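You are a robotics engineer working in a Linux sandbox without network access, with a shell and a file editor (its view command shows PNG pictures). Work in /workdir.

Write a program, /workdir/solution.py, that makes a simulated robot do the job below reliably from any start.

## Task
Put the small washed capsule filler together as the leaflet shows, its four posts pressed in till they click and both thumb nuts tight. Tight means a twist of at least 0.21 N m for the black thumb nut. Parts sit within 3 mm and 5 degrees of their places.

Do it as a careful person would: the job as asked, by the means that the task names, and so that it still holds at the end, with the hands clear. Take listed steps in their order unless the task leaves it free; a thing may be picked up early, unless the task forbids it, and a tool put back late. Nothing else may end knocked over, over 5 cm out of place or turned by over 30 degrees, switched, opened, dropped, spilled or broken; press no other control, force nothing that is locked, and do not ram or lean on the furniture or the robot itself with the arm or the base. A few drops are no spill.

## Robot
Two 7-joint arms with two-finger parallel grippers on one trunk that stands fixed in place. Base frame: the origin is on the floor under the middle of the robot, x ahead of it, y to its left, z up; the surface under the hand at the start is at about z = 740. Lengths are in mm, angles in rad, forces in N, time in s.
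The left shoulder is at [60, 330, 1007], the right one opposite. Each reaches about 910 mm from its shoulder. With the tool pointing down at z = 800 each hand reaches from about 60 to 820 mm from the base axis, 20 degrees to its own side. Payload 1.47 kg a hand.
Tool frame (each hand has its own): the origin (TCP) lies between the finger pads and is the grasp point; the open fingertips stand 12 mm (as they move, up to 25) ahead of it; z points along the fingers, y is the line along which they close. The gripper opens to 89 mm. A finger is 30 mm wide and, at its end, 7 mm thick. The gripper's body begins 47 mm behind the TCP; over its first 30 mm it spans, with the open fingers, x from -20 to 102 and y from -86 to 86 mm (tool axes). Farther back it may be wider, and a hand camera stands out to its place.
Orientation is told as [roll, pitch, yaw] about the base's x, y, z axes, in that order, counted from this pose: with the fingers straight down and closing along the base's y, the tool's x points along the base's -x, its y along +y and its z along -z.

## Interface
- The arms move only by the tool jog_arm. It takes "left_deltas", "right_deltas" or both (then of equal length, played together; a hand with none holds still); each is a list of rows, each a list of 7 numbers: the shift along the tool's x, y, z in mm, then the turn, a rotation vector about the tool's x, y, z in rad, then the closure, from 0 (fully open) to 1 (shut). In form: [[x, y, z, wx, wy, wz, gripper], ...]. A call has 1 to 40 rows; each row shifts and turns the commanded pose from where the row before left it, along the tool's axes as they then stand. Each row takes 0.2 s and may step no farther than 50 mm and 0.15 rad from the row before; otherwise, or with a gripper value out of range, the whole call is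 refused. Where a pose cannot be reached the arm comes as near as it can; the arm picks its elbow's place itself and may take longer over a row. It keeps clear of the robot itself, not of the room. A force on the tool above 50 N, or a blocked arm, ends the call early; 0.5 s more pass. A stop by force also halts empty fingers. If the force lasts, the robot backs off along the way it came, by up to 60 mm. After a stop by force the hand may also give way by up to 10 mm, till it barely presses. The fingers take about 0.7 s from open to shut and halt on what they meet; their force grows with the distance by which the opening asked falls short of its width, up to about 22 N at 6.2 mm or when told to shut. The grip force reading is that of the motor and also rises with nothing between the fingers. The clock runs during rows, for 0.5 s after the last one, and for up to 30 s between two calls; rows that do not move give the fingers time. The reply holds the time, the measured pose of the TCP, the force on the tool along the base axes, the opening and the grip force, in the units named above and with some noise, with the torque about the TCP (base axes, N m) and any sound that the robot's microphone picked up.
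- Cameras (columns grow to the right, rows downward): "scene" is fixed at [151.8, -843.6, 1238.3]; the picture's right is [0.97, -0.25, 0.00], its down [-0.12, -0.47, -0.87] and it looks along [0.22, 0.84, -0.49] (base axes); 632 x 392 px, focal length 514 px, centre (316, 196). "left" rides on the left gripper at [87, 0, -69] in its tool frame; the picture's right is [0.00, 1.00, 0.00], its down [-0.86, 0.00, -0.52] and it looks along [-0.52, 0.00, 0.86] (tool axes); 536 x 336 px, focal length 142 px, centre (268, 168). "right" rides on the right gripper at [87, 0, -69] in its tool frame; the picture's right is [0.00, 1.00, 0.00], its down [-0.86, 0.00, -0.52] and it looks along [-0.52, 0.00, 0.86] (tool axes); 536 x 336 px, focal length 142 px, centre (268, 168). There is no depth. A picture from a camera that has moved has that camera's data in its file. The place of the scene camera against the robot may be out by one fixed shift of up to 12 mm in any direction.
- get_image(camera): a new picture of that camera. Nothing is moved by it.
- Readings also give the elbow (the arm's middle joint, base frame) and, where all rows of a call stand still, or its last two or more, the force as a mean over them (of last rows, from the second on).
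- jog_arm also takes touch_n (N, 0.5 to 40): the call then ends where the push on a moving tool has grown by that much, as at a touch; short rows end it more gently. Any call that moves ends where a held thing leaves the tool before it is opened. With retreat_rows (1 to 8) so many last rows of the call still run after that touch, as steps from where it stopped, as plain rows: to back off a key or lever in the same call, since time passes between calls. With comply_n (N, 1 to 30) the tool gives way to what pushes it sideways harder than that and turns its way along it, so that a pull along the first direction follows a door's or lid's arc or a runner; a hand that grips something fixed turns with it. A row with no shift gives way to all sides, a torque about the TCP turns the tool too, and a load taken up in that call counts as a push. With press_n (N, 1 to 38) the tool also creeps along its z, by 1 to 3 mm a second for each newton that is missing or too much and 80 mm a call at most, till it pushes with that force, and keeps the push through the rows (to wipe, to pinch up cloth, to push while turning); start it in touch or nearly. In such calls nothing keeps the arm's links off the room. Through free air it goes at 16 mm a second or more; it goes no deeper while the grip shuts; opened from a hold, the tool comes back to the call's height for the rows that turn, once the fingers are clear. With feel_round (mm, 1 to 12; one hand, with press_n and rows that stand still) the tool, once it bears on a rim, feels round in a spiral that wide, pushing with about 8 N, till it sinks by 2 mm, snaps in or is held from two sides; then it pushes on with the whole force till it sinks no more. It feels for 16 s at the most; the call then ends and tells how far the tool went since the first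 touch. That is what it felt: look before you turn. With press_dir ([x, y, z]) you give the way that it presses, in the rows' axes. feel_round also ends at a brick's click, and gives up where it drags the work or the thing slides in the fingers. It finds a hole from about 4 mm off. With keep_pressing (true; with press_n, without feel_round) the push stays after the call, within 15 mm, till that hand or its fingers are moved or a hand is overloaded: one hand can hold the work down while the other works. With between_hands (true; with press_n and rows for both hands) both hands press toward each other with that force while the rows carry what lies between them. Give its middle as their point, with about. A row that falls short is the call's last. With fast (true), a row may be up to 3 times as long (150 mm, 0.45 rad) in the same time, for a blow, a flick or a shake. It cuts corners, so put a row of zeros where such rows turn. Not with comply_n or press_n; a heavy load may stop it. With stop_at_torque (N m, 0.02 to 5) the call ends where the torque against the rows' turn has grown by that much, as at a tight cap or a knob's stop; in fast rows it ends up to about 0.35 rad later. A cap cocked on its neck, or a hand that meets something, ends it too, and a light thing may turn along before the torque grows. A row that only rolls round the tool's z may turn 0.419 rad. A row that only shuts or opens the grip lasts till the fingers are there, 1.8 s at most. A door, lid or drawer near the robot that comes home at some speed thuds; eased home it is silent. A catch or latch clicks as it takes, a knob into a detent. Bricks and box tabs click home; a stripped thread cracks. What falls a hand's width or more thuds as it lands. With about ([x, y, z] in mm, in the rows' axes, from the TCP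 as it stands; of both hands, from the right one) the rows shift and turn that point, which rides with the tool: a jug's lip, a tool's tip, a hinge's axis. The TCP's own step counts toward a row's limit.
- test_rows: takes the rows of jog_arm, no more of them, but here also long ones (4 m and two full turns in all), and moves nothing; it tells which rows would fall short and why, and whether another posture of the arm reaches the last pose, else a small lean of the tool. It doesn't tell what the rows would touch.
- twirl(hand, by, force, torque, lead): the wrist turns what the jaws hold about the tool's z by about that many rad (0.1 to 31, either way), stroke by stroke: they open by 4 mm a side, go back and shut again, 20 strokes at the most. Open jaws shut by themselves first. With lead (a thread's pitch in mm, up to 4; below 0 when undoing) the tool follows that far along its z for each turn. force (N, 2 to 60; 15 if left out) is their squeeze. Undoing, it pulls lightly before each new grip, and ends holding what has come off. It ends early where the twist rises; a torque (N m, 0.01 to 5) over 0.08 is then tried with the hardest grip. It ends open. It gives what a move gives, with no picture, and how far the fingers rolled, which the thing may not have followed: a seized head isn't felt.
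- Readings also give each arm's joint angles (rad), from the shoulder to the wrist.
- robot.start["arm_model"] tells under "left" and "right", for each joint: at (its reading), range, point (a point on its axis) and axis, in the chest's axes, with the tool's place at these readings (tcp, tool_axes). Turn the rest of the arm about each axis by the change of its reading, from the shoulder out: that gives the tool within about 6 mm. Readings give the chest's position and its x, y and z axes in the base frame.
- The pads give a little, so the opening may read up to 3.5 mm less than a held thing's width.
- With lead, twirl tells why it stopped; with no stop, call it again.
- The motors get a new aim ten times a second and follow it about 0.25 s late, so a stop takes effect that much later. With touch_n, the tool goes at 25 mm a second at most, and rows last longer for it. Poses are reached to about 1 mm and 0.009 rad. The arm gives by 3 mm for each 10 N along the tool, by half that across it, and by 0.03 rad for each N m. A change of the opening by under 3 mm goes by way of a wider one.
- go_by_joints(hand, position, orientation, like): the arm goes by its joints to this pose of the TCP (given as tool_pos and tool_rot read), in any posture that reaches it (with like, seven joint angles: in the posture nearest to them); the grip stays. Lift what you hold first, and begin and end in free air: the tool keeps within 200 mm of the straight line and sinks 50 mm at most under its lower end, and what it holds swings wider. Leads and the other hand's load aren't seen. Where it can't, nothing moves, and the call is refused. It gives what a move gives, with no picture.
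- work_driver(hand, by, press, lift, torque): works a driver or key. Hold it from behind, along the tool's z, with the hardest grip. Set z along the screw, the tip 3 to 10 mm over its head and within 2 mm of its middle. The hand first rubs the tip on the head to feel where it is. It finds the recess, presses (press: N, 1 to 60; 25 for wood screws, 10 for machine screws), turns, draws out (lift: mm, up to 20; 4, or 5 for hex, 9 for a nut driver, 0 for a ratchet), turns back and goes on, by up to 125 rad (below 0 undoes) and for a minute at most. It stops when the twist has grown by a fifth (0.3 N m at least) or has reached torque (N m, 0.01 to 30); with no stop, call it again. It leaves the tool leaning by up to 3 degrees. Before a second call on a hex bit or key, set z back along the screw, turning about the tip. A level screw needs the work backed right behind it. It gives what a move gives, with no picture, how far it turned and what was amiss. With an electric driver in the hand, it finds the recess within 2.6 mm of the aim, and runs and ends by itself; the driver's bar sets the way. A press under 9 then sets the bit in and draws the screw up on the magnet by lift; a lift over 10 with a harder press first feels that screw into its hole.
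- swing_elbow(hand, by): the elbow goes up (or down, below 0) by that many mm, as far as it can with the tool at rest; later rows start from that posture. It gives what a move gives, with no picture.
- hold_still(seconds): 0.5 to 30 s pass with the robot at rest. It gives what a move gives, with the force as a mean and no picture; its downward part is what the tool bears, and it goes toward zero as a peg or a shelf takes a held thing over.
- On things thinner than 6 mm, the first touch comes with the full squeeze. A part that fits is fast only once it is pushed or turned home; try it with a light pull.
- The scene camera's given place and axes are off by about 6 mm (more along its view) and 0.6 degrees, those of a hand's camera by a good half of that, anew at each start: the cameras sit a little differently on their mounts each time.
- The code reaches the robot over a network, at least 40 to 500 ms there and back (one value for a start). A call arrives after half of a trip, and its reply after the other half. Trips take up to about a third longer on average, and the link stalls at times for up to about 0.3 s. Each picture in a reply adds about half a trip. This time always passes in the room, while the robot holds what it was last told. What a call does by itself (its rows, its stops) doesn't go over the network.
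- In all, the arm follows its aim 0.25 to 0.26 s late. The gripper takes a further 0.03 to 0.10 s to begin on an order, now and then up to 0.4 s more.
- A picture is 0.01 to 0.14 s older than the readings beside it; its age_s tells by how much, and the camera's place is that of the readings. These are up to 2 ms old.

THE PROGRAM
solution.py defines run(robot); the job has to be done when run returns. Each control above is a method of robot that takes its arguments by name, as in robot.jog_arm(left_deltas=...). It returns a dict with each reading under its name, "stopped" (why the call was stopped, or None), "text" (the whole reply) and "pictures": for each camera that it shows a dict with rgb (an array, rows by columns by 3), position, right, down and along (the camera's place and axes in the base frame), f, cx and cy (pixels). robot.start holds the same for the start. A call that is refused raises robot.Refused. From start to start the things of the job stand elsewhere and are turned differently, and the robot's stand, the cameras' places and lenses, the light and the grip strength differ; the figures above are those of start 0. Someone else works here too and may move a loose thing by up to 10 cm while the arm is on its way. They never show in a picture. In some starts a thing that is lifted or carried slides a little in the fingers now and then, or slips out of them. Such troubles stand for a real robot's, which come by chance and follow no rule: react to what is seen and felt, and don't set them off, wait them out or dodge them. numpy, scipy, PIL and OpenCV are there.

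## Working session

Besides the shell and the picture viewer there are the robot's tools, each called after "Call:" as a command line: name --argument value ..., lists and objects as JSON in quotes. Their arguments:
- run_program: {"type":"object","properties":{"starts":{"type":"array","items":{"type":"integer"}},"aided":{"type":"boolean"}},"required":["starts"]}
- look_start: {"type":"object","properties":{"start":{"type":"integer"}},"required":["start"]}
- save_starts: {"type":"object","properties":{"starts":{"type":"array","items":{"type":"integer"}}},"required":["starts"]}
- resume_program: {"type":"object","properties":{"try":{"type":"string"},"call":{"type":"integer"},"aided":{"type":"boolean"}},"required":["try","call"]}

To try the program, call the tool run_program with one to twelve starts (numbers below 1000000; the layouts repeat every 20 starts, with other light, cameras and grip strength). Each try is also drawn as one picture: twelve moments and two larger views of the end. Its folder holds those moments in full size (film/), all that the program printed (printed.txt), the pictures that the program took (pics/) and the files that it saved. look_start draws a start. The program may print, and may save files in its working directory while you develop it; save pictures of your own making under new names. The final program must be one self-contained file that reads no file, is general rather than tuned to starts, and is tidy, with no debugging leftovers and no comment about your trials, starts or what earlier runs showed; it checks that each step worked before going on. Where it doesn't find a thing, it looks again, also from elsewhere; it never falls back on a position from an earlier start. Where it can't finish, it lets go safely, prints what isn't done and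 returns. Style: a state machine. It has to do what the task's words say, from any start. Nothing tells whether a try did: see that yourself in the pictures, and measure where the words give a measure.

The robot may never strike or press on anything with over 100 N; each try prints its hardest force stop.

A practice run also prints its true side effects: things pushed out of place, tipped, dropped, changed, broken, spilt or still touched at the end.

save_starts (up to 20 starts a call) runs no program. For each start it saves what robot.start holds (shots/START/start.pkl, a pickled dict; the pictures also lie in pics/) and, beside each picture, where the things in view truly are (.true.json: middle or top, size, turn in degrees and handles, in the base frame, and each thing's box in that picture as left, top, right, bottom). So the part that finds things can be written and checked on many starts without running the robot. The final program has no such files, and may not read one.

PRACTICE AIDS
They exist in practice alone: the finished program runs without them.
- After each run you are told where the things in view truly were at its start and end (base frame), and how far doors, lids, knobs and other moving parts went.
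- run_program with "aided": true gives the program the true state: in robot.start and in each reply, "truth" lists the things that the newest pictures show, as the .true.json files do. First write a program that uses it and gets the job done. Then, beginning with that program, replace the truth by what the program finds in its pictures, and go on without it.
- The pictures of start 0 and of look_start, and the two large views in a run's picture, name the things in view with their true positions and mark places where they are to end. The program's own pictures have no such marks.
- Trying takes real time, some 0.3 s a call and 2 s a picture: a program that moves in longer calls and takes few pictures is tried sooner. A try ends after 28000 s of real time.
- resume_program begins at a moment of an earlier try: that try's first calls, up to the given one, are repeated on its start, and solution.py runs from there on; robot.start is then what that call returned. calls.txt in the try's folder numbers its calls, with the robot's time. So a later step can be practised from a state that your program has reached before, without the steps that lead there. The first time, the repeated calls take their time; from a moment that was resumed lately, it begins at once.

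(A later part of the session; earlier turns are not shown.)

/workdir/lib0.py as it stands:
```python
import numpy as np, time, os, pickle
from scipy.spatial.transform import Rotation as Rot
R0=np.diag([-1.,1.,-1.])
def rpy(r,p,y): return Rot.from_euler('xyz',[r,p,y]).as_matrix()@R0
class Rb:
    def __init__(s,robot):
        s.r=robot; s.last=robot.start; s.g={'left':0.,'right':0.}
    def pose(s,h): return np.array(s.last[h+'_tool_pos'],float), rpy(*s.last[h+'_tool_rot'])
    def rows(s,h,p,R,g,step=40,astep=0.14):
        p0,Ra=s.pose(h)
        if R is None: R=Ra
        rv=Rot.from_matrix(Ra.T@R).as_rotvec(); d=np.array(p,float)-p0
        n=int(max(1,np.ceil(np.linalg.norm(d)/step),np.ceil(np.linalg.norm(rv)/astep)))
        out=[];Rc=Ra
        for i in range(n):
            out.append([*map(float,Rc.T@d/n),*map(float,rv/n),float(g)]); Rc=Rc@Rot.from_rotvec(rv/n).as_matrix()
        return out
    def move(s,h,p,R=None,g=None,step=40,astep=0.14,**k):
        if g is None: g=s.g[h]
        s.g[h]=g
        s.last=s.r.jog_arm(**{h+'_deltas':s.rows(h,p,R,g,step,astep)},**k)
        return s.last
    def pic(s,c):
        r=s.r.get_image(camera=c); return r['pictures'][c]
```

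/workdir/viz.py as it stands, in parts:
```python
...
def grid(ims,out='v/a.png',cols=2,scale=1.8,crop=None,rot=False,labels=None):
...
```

View /workdir/v/a.png

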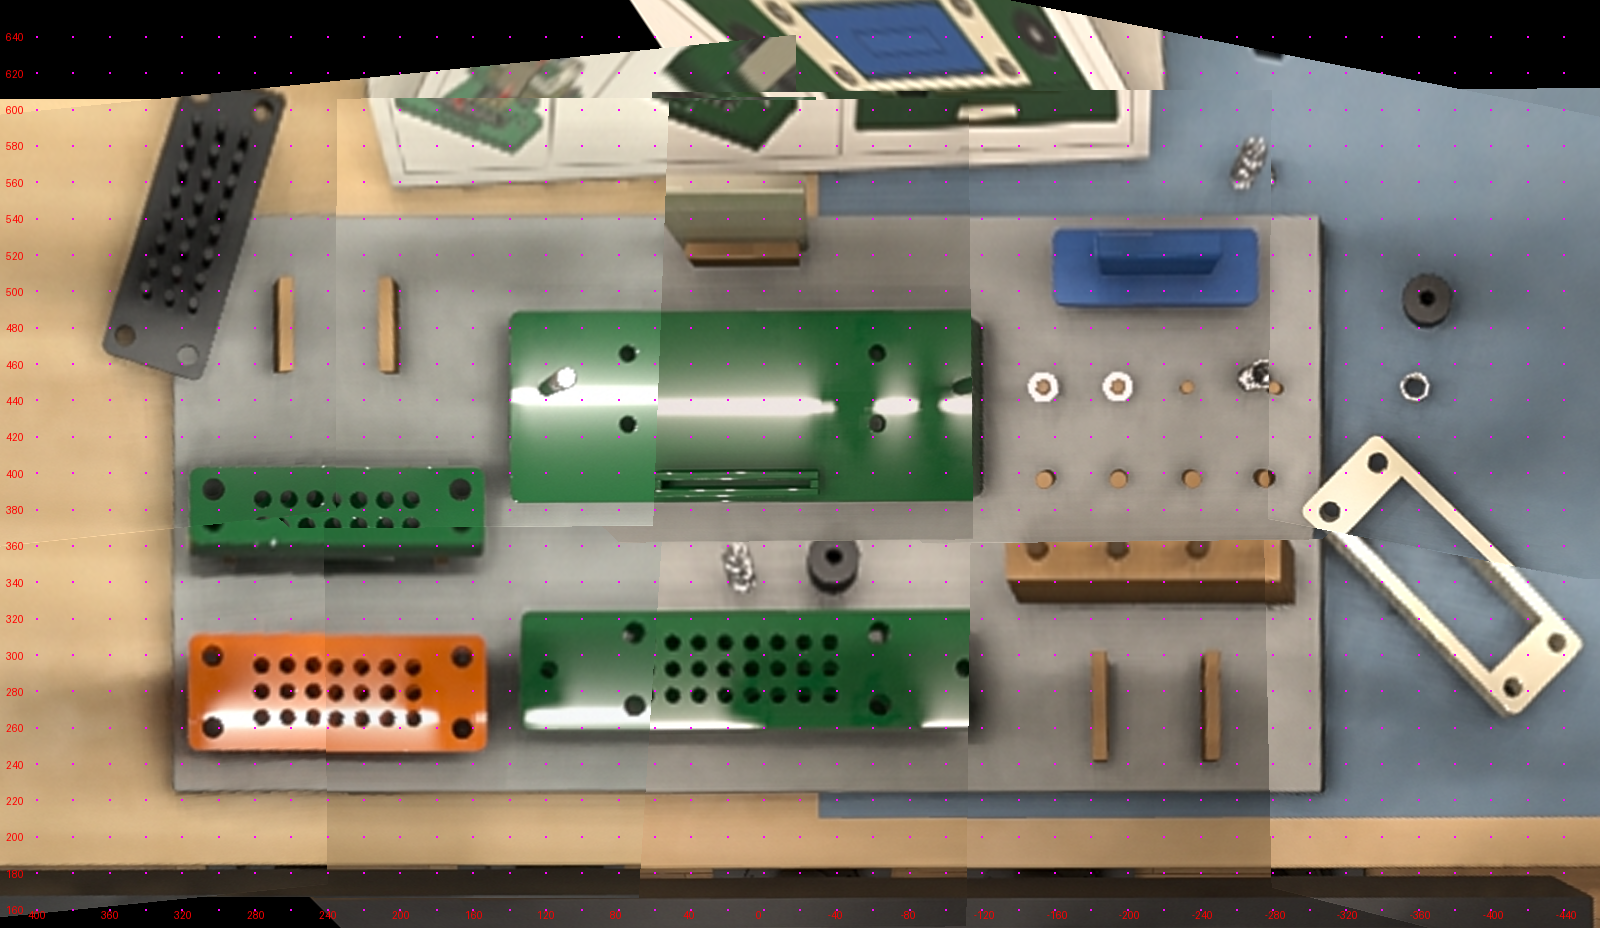

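```bash
cd /workdir && ls && cat src/a_head.py && cat lib1.py
```

```text
__pycache__
fit0.py
lib0.py
lib1.py
mount0.pkl
pics
runs
shots
solution.py
src
start0
v
viz.py
"""Assembles the small capsule filler in the order of its leaflet.

Lengths are in mm, angles in rad, forces in N.  A pose is a 4x4 matrix.
"""
import itertools
from dataclasses import dataclass, field

import cv2
import numpy as np
from scipy import ndimage
from scipy.optimize import least_squares
from scipy.spatial.transform import Rotation

PI = np.pi
UP = np.array([0.0, 0.0, 1.0])
HANDS = ("left", "right")


# ---------------------------------------------------------------- geometry

def frame(at=(0, 0, 0), turn=(0, 0, 0)):
    """The pose with this origin and this rotation vector (or arrays of them)."""
    at, turn = np.broadcast_arrays(np.asarray(at, float), np.asarray(turn, float))
    pose = np.zeros(at.shape[:-1] + (4, 4))
    pose[..., :3, :3] = Rotation.from_rotvec(turn.copy()).as_matrix()
    pose[..., :3, 3] = at
    pose[..., 3, 3] = 1
    return pose


def shift(x, y, z):
    return frame((x, y, z))


def about_x(angle):
    return frame(turn=(angle, 0, 0))


def about_y(angle):
    return frame(turn=(0, angle, 0))


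def about_z(angle):
    return frame(turn=(0, 0, angle))


def inv(pose):
    return np.linalg.inv(pose)


def turned(pose, vectors):
    return np.asarray(vectors, float) @ np.swapaxes(pose[..., :3, :3], -1, -2)


def placed(pose, points):
    origin = pose[:3, 3] if pose.ndim == 2 else pose[:, None, :3, 3]
    return turned(pose, points) + origin


def moved_to(pose, at):
    pose = pose.copy()
    pose[:3, 3] = at
    return pose


def raised(pose, by):
    return shift(0, 0, by) @ pose


def turn_of(pose):
    return Rotation.from_matrix(pose[..., :3, :3]).as_rotvec()


def norm(vectors):
    return np.linalg.norm(vectors, axis=-1)


def unit(vectors):
    return vectors / np.maximum(norm(vectors), 1e-9)[..., None]


def dot(a, b):
    return np.einsum("...i,...i->...", a, b)


def distance(a, b):
    return norm(a[:3, 3] - b[:3, 3])


def wrap(angle):
    return (angle + PI) % (2 * PI) - PI


def tilt(pose):
    """The angle between a pose's z and the vertical."""
    return np.arccos(np.clip(pose[2, 2], -1, 1))


def heading(pose):
    """The turn about the vertical that is left when a pose is stood upright."""
    return np.arctan2(pose[1, 0] - pose[0, 1], pose[0, 0] + pose[1, 1])


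def upright(pose):
    return frame(pose[:3, 3], (0, 0, heading(pose)))


DOWN = about_y(PI)


def pointing_down(at, yaw):
    """The tool's pose with the fingers straight down."""
    return frame(at, (0, 0, yaw)) @ DOWN


from lib0 import *
np.set_printoptions(suppress=True,linewidth=200)
def tip(w): return 12+np.sqrt(55**2-(35.5-(89-w)/2)**2)-42
def G(w): return float(np.clip(1-w/89,0,1))
class X(Rb):
    def __init__(s,robot): super().__init__(robot); s.P={}
    def say(s,h,tag):
        r=s.last; ex={k:str(v)[:70] for k,v in r.items() if not k.startswith(('left','right','chest','text','pictures','time','arm_model','truth','stopped in','stops so')) and v}
        print(tag,r[h+'_tool_pos'],r[h+'_tool_rot'],'F',r[h+'_force'],'M',r[h+'_moment'],'w',r[h+'_grip_width'],r[h+'_gripper_force'],ex or '')
    def go(s,h,p,R=None,g=None,tol=None):
        s.move(h,p,R,g)
        if tol:
            for i in range(6):
                e=np.array(p)-s.pose(h)[0]
                if np.linalg.norm(e[:2])<tol and abs(e[2])<max(tol,.7): break
                s.move(h,s.pose(h)[0]+e*(1 if i==0 else .7),R if i==0 else None)
    def rel(s,h,d,step=5,g=None,**k):
        if g is None: g=s.g[h]
        s.g[h]=g; R=s.pose(h)[1]; d=R.T@np.array(d,float); n=int(max(1,np.ceil(np.linalg.norm(d)/step)))
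        s.last=s.r.jog_arm(**{h+'_deltas':[[*map(float,d/n),0,0,0,g]]*n},**k)
    def still(s,h,n=3,g=None,**k):
        if g is None: g=s.g[h]
        s.g[h]=g; s.last=s.r.jog_arm(**{h+'_deltas':[[0,0,0,0,0,0,g]]*n},**k)
    def shot(s,h,tag):
        p=s.pic(h); p['tool']=s.pose(h if h!='scene' else 'right'); p['hand']=h; s.P[tag]=p; pickle.dump(s.P,open('P.pkl','wb'))
```

```bash
cd /workdir && cat fit0.py && cat viz.py && cat lib0.py && cat solution.py && python3 -c "
import json;d=json.load(open('shots/0/pics/000_scene.true.json'));print(type(d)); print(json.dumps(d)[:1500])"
```

```text
import numpy as np, cv2, pickle
from scipy.spatial.transform import Rotation as Rot
from scipy.optimize import least_squares
def rv(v): return Rot.from_rotvec(v).as_matrix()
class V:
    def __init__(s,p):
        s.p=p; s.rgb=p['rgb']; s.o=np.array(p['position'],float); A=np.stack([p['right'],p['down'],p['along']],1); u,_,w=np.linalg.svd(A); s.A=u@w
        s.img=cv2.GaussianBlur(p['rgb'].astype('float32'),(0,0),0.6)
        b=cv2.GaussianBlur(s.img,(0,0),0.8); gx=cv2.Sobel(b,-1,1,0)/8; gy=cv2.Sobel(b,-1,0,1)/8
        s.J=np.stack([(gx*gx).sum(2),(gx*gy).sum(2),(gy*gy).sum(2)],-1)
    def cam(s,m): return s.o+s.A@m[:3], s.A@rv(m[3:6])
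    def proj(s,X,m):
        o,A=s.cam(m); d=(X-o)@A; xy=d[...,:2]/d[...,2:]
        if len(m)>6: xy=xy*(1+m[6]+m[7]*(xy**2).sum(-1,keepdims=True))
        return xy*s.p['f']+[s.p['cx']-.5,s.p['cy']-.5]
def samp(im,uv):
    sh=uv.shape[:-1]; u=uv.reshape(-1,sh[-1],2).astype('float32')
    return cv2.remap(im,u[...,0],u[...,1],cv2.INTER_CUBIC).reshape(*sh,-1)
def circ(c,r,n=12):
    a=np.arange(n)*2*np.pi/n
    return np.array(c)+r*np.stack([np.cos(a),np.sin(a),0*a],1),np.stack([-np.sin(a),np.cos(a),0*a],1)
def normals(v,X,T,m):
    uv=v.proj(X,m); t=v.proj(X+.3*T,m)-uv; t/=np.linalg.norm(t,axis=-1,keepdims=True); return uv,np.stack([t[...,1],-t[...,0]],-1)
def edges(v,X,T,m,reach):
    uv,n=normals(v,X,T,m); s=np.arange(-reach-1,reach+1.01,.25)
    pr=samp(v.img,uv[:,None]+s[None,:,None]*n[:,None]); g=np.linalg.norm(pr[:,4:]-pr[:,:-4],axis=2); s=s[2:-2]
    k=np.clip(np.argmax(g*np.exp(-.5*(s/reach)**2),1),1,len(s)-2); i=np.arange(len(k))
    for _ in range(2): k=np.clip(k+(g[i,k+1]>g[i,k])-(g[i,k-1]>g[i,k]).astype(int),1,len(s)-2)
    a,b,c=g[i,k-1],g[i,k],g[i,k+1]; off=s[k]+.25*np.clip(.5*(a-c)/(a-2*b+c-1e-6),-1,1)
    ok=(b>8)&(b>=a)&(b>=c)&(uv[:,0]>4)&(uv[:,0]<531)&(uv[:,1]>4)&(uv[:,1]<200)
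    return uv+off[:,None]*n,n,ok*np.minimum(b/30,1)
def coarse(v,X,T,m,r=10,zs=(-9,-6,-3,0,3,6,9)):
    uv,n=normals(v,X,T,m); g=np.arange(-r,r+.1,1.); D=np.array([[a,b,c] for a in g for b in g for c in zs])
    J=samp(v.J,v.proj(X[None]+D[:,None],m)); q=np.sqrt(np.maximum(J[...,0]*n[:,0]**2+2*J[...,1]*n[:,0]*n[:,1]+J[...,2]*n[:,1]**2,0))
    sc=(q/(q+10)).mean(1); return D[np.argmax(sc)],sc.max()
import numpy as np, pickle
from PIL import Image, ImageDraw
def grid(ims,out='v/a.png',cols=2,scale=1.8,crop=None,rot=False,labels=None):
    L=[]
    for i,a in enumerate(ims):
        im=a if isinstance(a,Image.Image) else Image.fromarray(np.clip(a,0,255).astype('uint8'))
        im=im.convert('RGB')
        if crop: im=im.crop(crop)
        if rot: im=im.rotate(180)
        im=im.resize((int(im.width*scale),int(im.height*scale)),Image.BICUBIC)
        if labels: ImageDraw.Draw(im).text((3,3),str(labels[i]),fill=(255,0,255))
        L.append(im)
    w=max(i.width for i in L);h=max(i.height for i in L)
    W=Image.new('RGB',(w*cols,h*((len(L)+cols-1)//cols)))
    for i,im in enumerate(L): W.paste(im,((i%cols)*w,(i//cols)*h))
    W.save('/workdir/'+out)
import cv2
def proj(p,X):
    d=np.asarray(X,float)-p['position']; z=d@p['along']
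    return np.stack([p['cx']+p['f']*(d@p['right'])/z-0.5,p['cy']+p['f']*(d@p['down'])/z-0.5],-1)
def ortho(p,c,half,z,res=0.25):
    xs=c[0]+np.arange(half[0],-half[0],-res); ys=c[1]+np.arange(half[1],-half[1],-res)
    X,Y=np.meshgrid(xs,ys,indexing='ij'); uv=proj(p,np.stack([X,Y,np.full_like(X,z)],-1)).astype('float32')
    return cv2.remap(p['rgb'],uv[...,0],uv[...,1],cv2.INTER_CUBIC)
def plane(p,o,a,b,ra,rb,res=0.4,gamma=1.0,step=10):
    A=np.arange(*ra,res);B=np.arange(*rb,res); X=np.array(o,float)+A[None,:,None]*np.array(a,float)+B[::-1,None,None]*np.array(b,float)
    uv=proj(p,X).astype('float32'); im=cv2.remap(p['rgb'],uv[...,0],uv[...,1],cv2.INTER_CUBIC); im=(255*(im/255.)**gamma).astype('uint8')
    im=Image.fromarray(im); d=ImageDraw.Draw(im)
    for x in range(int(np.ceil(ra[0]/step))*step,ra[1],step):
        for y in range(int(np.ceil(rb[0]/step))*step,rb[1],step):
            u,v=(x-ra[0])/res,(rb[1]-y)/res-1; d.rectangle([u,v,u+1,v+1],fill=(255,0,255))
            if x==int(np.ceil(ra[0]/step))*step and y%(2*step)==0: d.text((u+2,v-5),str(y),fill=(255,0,0))
            if y==int(np.ceil(rb[0]/step))*step and x%(2*step)==0: d.text((u-6,v-12),str(x),fill=(255,0,0))
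    return im
def fixed(p,M,h):
    from scipy.spatial.transform import Rotation as Rot
    OFF={'left':np.array([-.83,.47,.15]),'right':np.array([-1.02,-.55,-.62])}
    A=np.stack([p['right'],p['down'],p['along']],1); m=M[h+'6']; q=dict(p); q['position']=p['position']+A@m[:3]-OFF[h]
    q['right'],q['down'],q['along']=(A@Rot.from_rotvec(m[3:]).as_matrix()).T; return q
import numpy as np, time, os, pickle
from scipy.spatial.transform import Rotation as Rot
R0=np.diag([-1.,1.,-1.])
def rpy(r,p,y): return Rot.from_euler('xyz',[r,p,y]).as_matrix()@R0
class Rb:
    def __init__(s,robot):
        s.r=robot; s.last=robot.start; s.g={'left':0.,'right':0.}
    def pose(s,h): return np.array(s.last[h+'_tool_pos'],float), rpy(*s.last[h+'_tool_rot'])
    def rows(s,h,p,R,g,step=40,astep=0.14):
        p0,Ra=s.pose(h)
        if R is None: R=Ra
        rv=Rot.from_matrix(Ra.T@R).as_rotvec(); d=np.array(p,float)-p0
        n=int(max(1,np.ceil(np.linalg.norm(d)/step),np.ceil(np.linalg.norm(rv)/astep)))
        out=[];Rc=Ra
        for i in range(n):
            out.append([*map(float,Rc.T@d/n),*map(float,rv/n),float(g)]); Rc=Rc@Rot.from_rotvec(rv/n).as_matrix()
        return out
    def move(s,h,p,R=None,g=None,step=40,astep=0.14,**k):
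        if g is None: g=s.g[h]
        s.g[h]=g
        s.last=s.r.jog_arm(**{h+'_deltas':s.rows(h,p,R,g,step,astep)},**k)
        return s.last
    def pic(s,c):
        r=s.r.get_image(camera=c); return r['pictures'][c]
import sys; sys.path.insert(0,'/workdir')
from lib1 import *
def run(robot):
    t0=time.time(); b=X(robot); P=[]
    tr=robot.start['truth']; tr=tr['things'] if isinstance(tr,dict) else tr
    o=np.array([t for t in tr if t['name']=='long hole plate'][0]['centre'])-[285,10,770]; o[2]=0
    def shot(h,tag):
        r=robot.get_image(camera=h); p=r['pictures'][h]; p['tool']=b.pose(h); p['hand']=h; p['tag']=tag; p['truth']=r.get('truth'); p['w']=b.last[h+'_grip_width']; P.append(p)
    def look(h,at,yaw,dist,pitch=0,roll=0,tag=''):
        R=Rot.from_euler('z',yaw).as_matrix()@rpy(roll,pitch,0); d=R@np.array([-0.25,0,0.968])
        p=np.array(at,float)+o-d*dist-R@np.array([87,0,-69.])
        if p[2]<880: p=p+(-d)*(880-p[2])/(-d[2])
        b.move(h,p,R); b.still(h,1); shot(h,tag); e=np.linalg.norm(b.pose(h)[0]-p)
        if e>12: print('short',h,tag,at,yaw,round(e))
    b.move('left',[330,480,1020],rpy(0,0,.5))
    for h,s in (('right',-1),('left',1)):
        for x,y in ((270,-370),(480,-370),(480,-200),(480,-30),(270,-30),(270,-200)) if s<0 else ((270,330),(480,330),(480,150),(270,150)):
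            yaw=np.arctan2(y+o[1]-s*330,x+o[0]+40-60); look(h,(x,y,752),s*max(s*yaw+.1,0),200,tag='survey')
        for yaw,pitch,roll in ((0,.3,0),(.9,-.1,.35),(1.8,.2,-.35),(2.7,0,0)): look(h,(285,10,776),s*yaw,160,pitch,roll*s,'cal')
        if s<0:
            r=robot.test_rows(right_deltas=[[0,0,-50,0,0,1.5,0],[-900,0,0,0,0,0,0]]); print({k:v for k,v in r.items() if k!='text'})
            r=robot.test_rows(right_deltas=[[0,0,-50,0,0,-1.,0]]); print({k:v for k,v in r.items() if k!='text'})
            b.move(h,[330,-480,1020],rpy(0,0,-.7))
    pickle.dump(P,open('P.pkl','wb')); print('real',t0,time.time()-t0)
<class 'dict'>
{"time_s": 0.0, "things": [{"name": "coil spring", "centre": [447.0, -358.0, 750.0], "size": [15.0, 15.0, 20.0], "yaw": -159.0, "tilt": 0, "foot_top_z": [740.0, 760.0], "box": [430, 296, 443, 313]}, {"name": "coil spring", "centre": [452.0, -269.0, 762.0], "size": [15.0, 15.0, 20.0], "yaw": 39.0, "tilt": 0, "foot_top_z": [752.0, 772.0], "box": [409, 252, 420, 267]}, {"name": "coil spring", "centre": [574.0, -269.0, 750.0], "size": [15.0, 15.0, 20.0], "yaw": -166.0, "tilt": 0, "foot_top_z": [740.0, 760.0], "box": [478, 246, 490, 261]}, {"name": "coil spring", "centre": [344.0, 12.0, 762.0], "size": [15.0, 15.0, 20.0], "yaw": -73.0, "tilt": 0, "foot_top_z": [752.0, 772.0], "box": [300, 178, 308, 190]}, {"name": "ejector plate", "centre": [537.0, 313.0, 760.0], "size": [164.0, 58.0, 17.0], "yaw": -17.0, "tilt": 0, "foot_top_z": [752.0, 769.0], "box": [317, 114, 383, 128]}, {"name": "long hole plate", "centre": [285.0, 10.0, 770.0], "size": [252.0, 58.0, 12.0], "yaw": -90.0, "tilt": 0, "foot_top_z": [764.0, 776.0], "box": [250, 154, 304, 224]}, {"name": "small middle plate", "centre": [275.0, 235.0, 768.0], "size": [164.0, 58.0, 8.0], "yaw": -90.0, "tilt":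 0, "foot_top_z": [764.0, 772.0], "box": [235, 125, 270, 159]}, {"name": "small capping plate", "centre": [377.0, 235.0, 769.0], "size": [164.0, 58.0, 10.0], "yaw": -90.0, "tilt": 0, "foot_top_z": [764.0, 774.0], "box": [277, 120, 316, 153]}, {"name": "small guard frame", "centre": [344.0, -374.0, 752.0], "size": [164.0, 58.0, 1
```

```bash
cd /workdir && python3 -c "
import pickle,numpy as np
from viz import *
P=pickle.load(open('runs/012_start15/P.pkl','rb'))
print(len(P),[ (p['hand'][0],p['tag'][0]) for p in P])
grid([p['rgb'] for p in P[:6]]+[P[10]['rgb'],P[12]['rgb']],cols=2,scale=1.5,crop=(0,0,536,260))
s=pickle.load(open('shots/15/start.pkl','rb'))
print(s.keys()); print({k:(v['rgb'].shape,v['f'],np.round(v['position'])) for k,v in s['pictures'].items()})
grid([s['pictures'][c]['rgb'] for c in ('scene','left','right')],out='v/b.png',cols=2,scale=1.3)
"
```

```text
18 [('r', 's'), ('r', 's'), ('r', 's'), ('r', 's'), ('r', 's'), ('r', 's'), ('r', 'c'), ('r', 'c'), ('r', 'c'), ('r', 'c'), ('l', 's'), ('l', 's'), ('l', 's'), ('l', 's'), ('l', 'c'), ('l', 'c'), ('l', 'c'), ('l', 'c')]
dict_keys(['stopped', 'text', 'time', 'left_tool_pos', 'left_tool_rot', 'left_force', 'left_moment', 'left_grip_width', 'left_gripper_force', 'left_joint angles', 'left_elbow', 'right_tool_pos', 'right_tool_rot', 'right_force', 'right_moment', 'right_grip_width', 'right_gripper_force', 'right_joint angles', 'right_elbow', 'chest position', 'chest axes', 'pictures', 'arm_model'])
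{'scene': ((392, 632, 3), 503.3, array([ 144.,  799., 1227.])), 'right': ((336, 536, 3), 142.3, array([ 382., -355., 1077.])), 'left': ((336, 536, 3), 142.3, array([ 355.,  140., 1128.]))}
```

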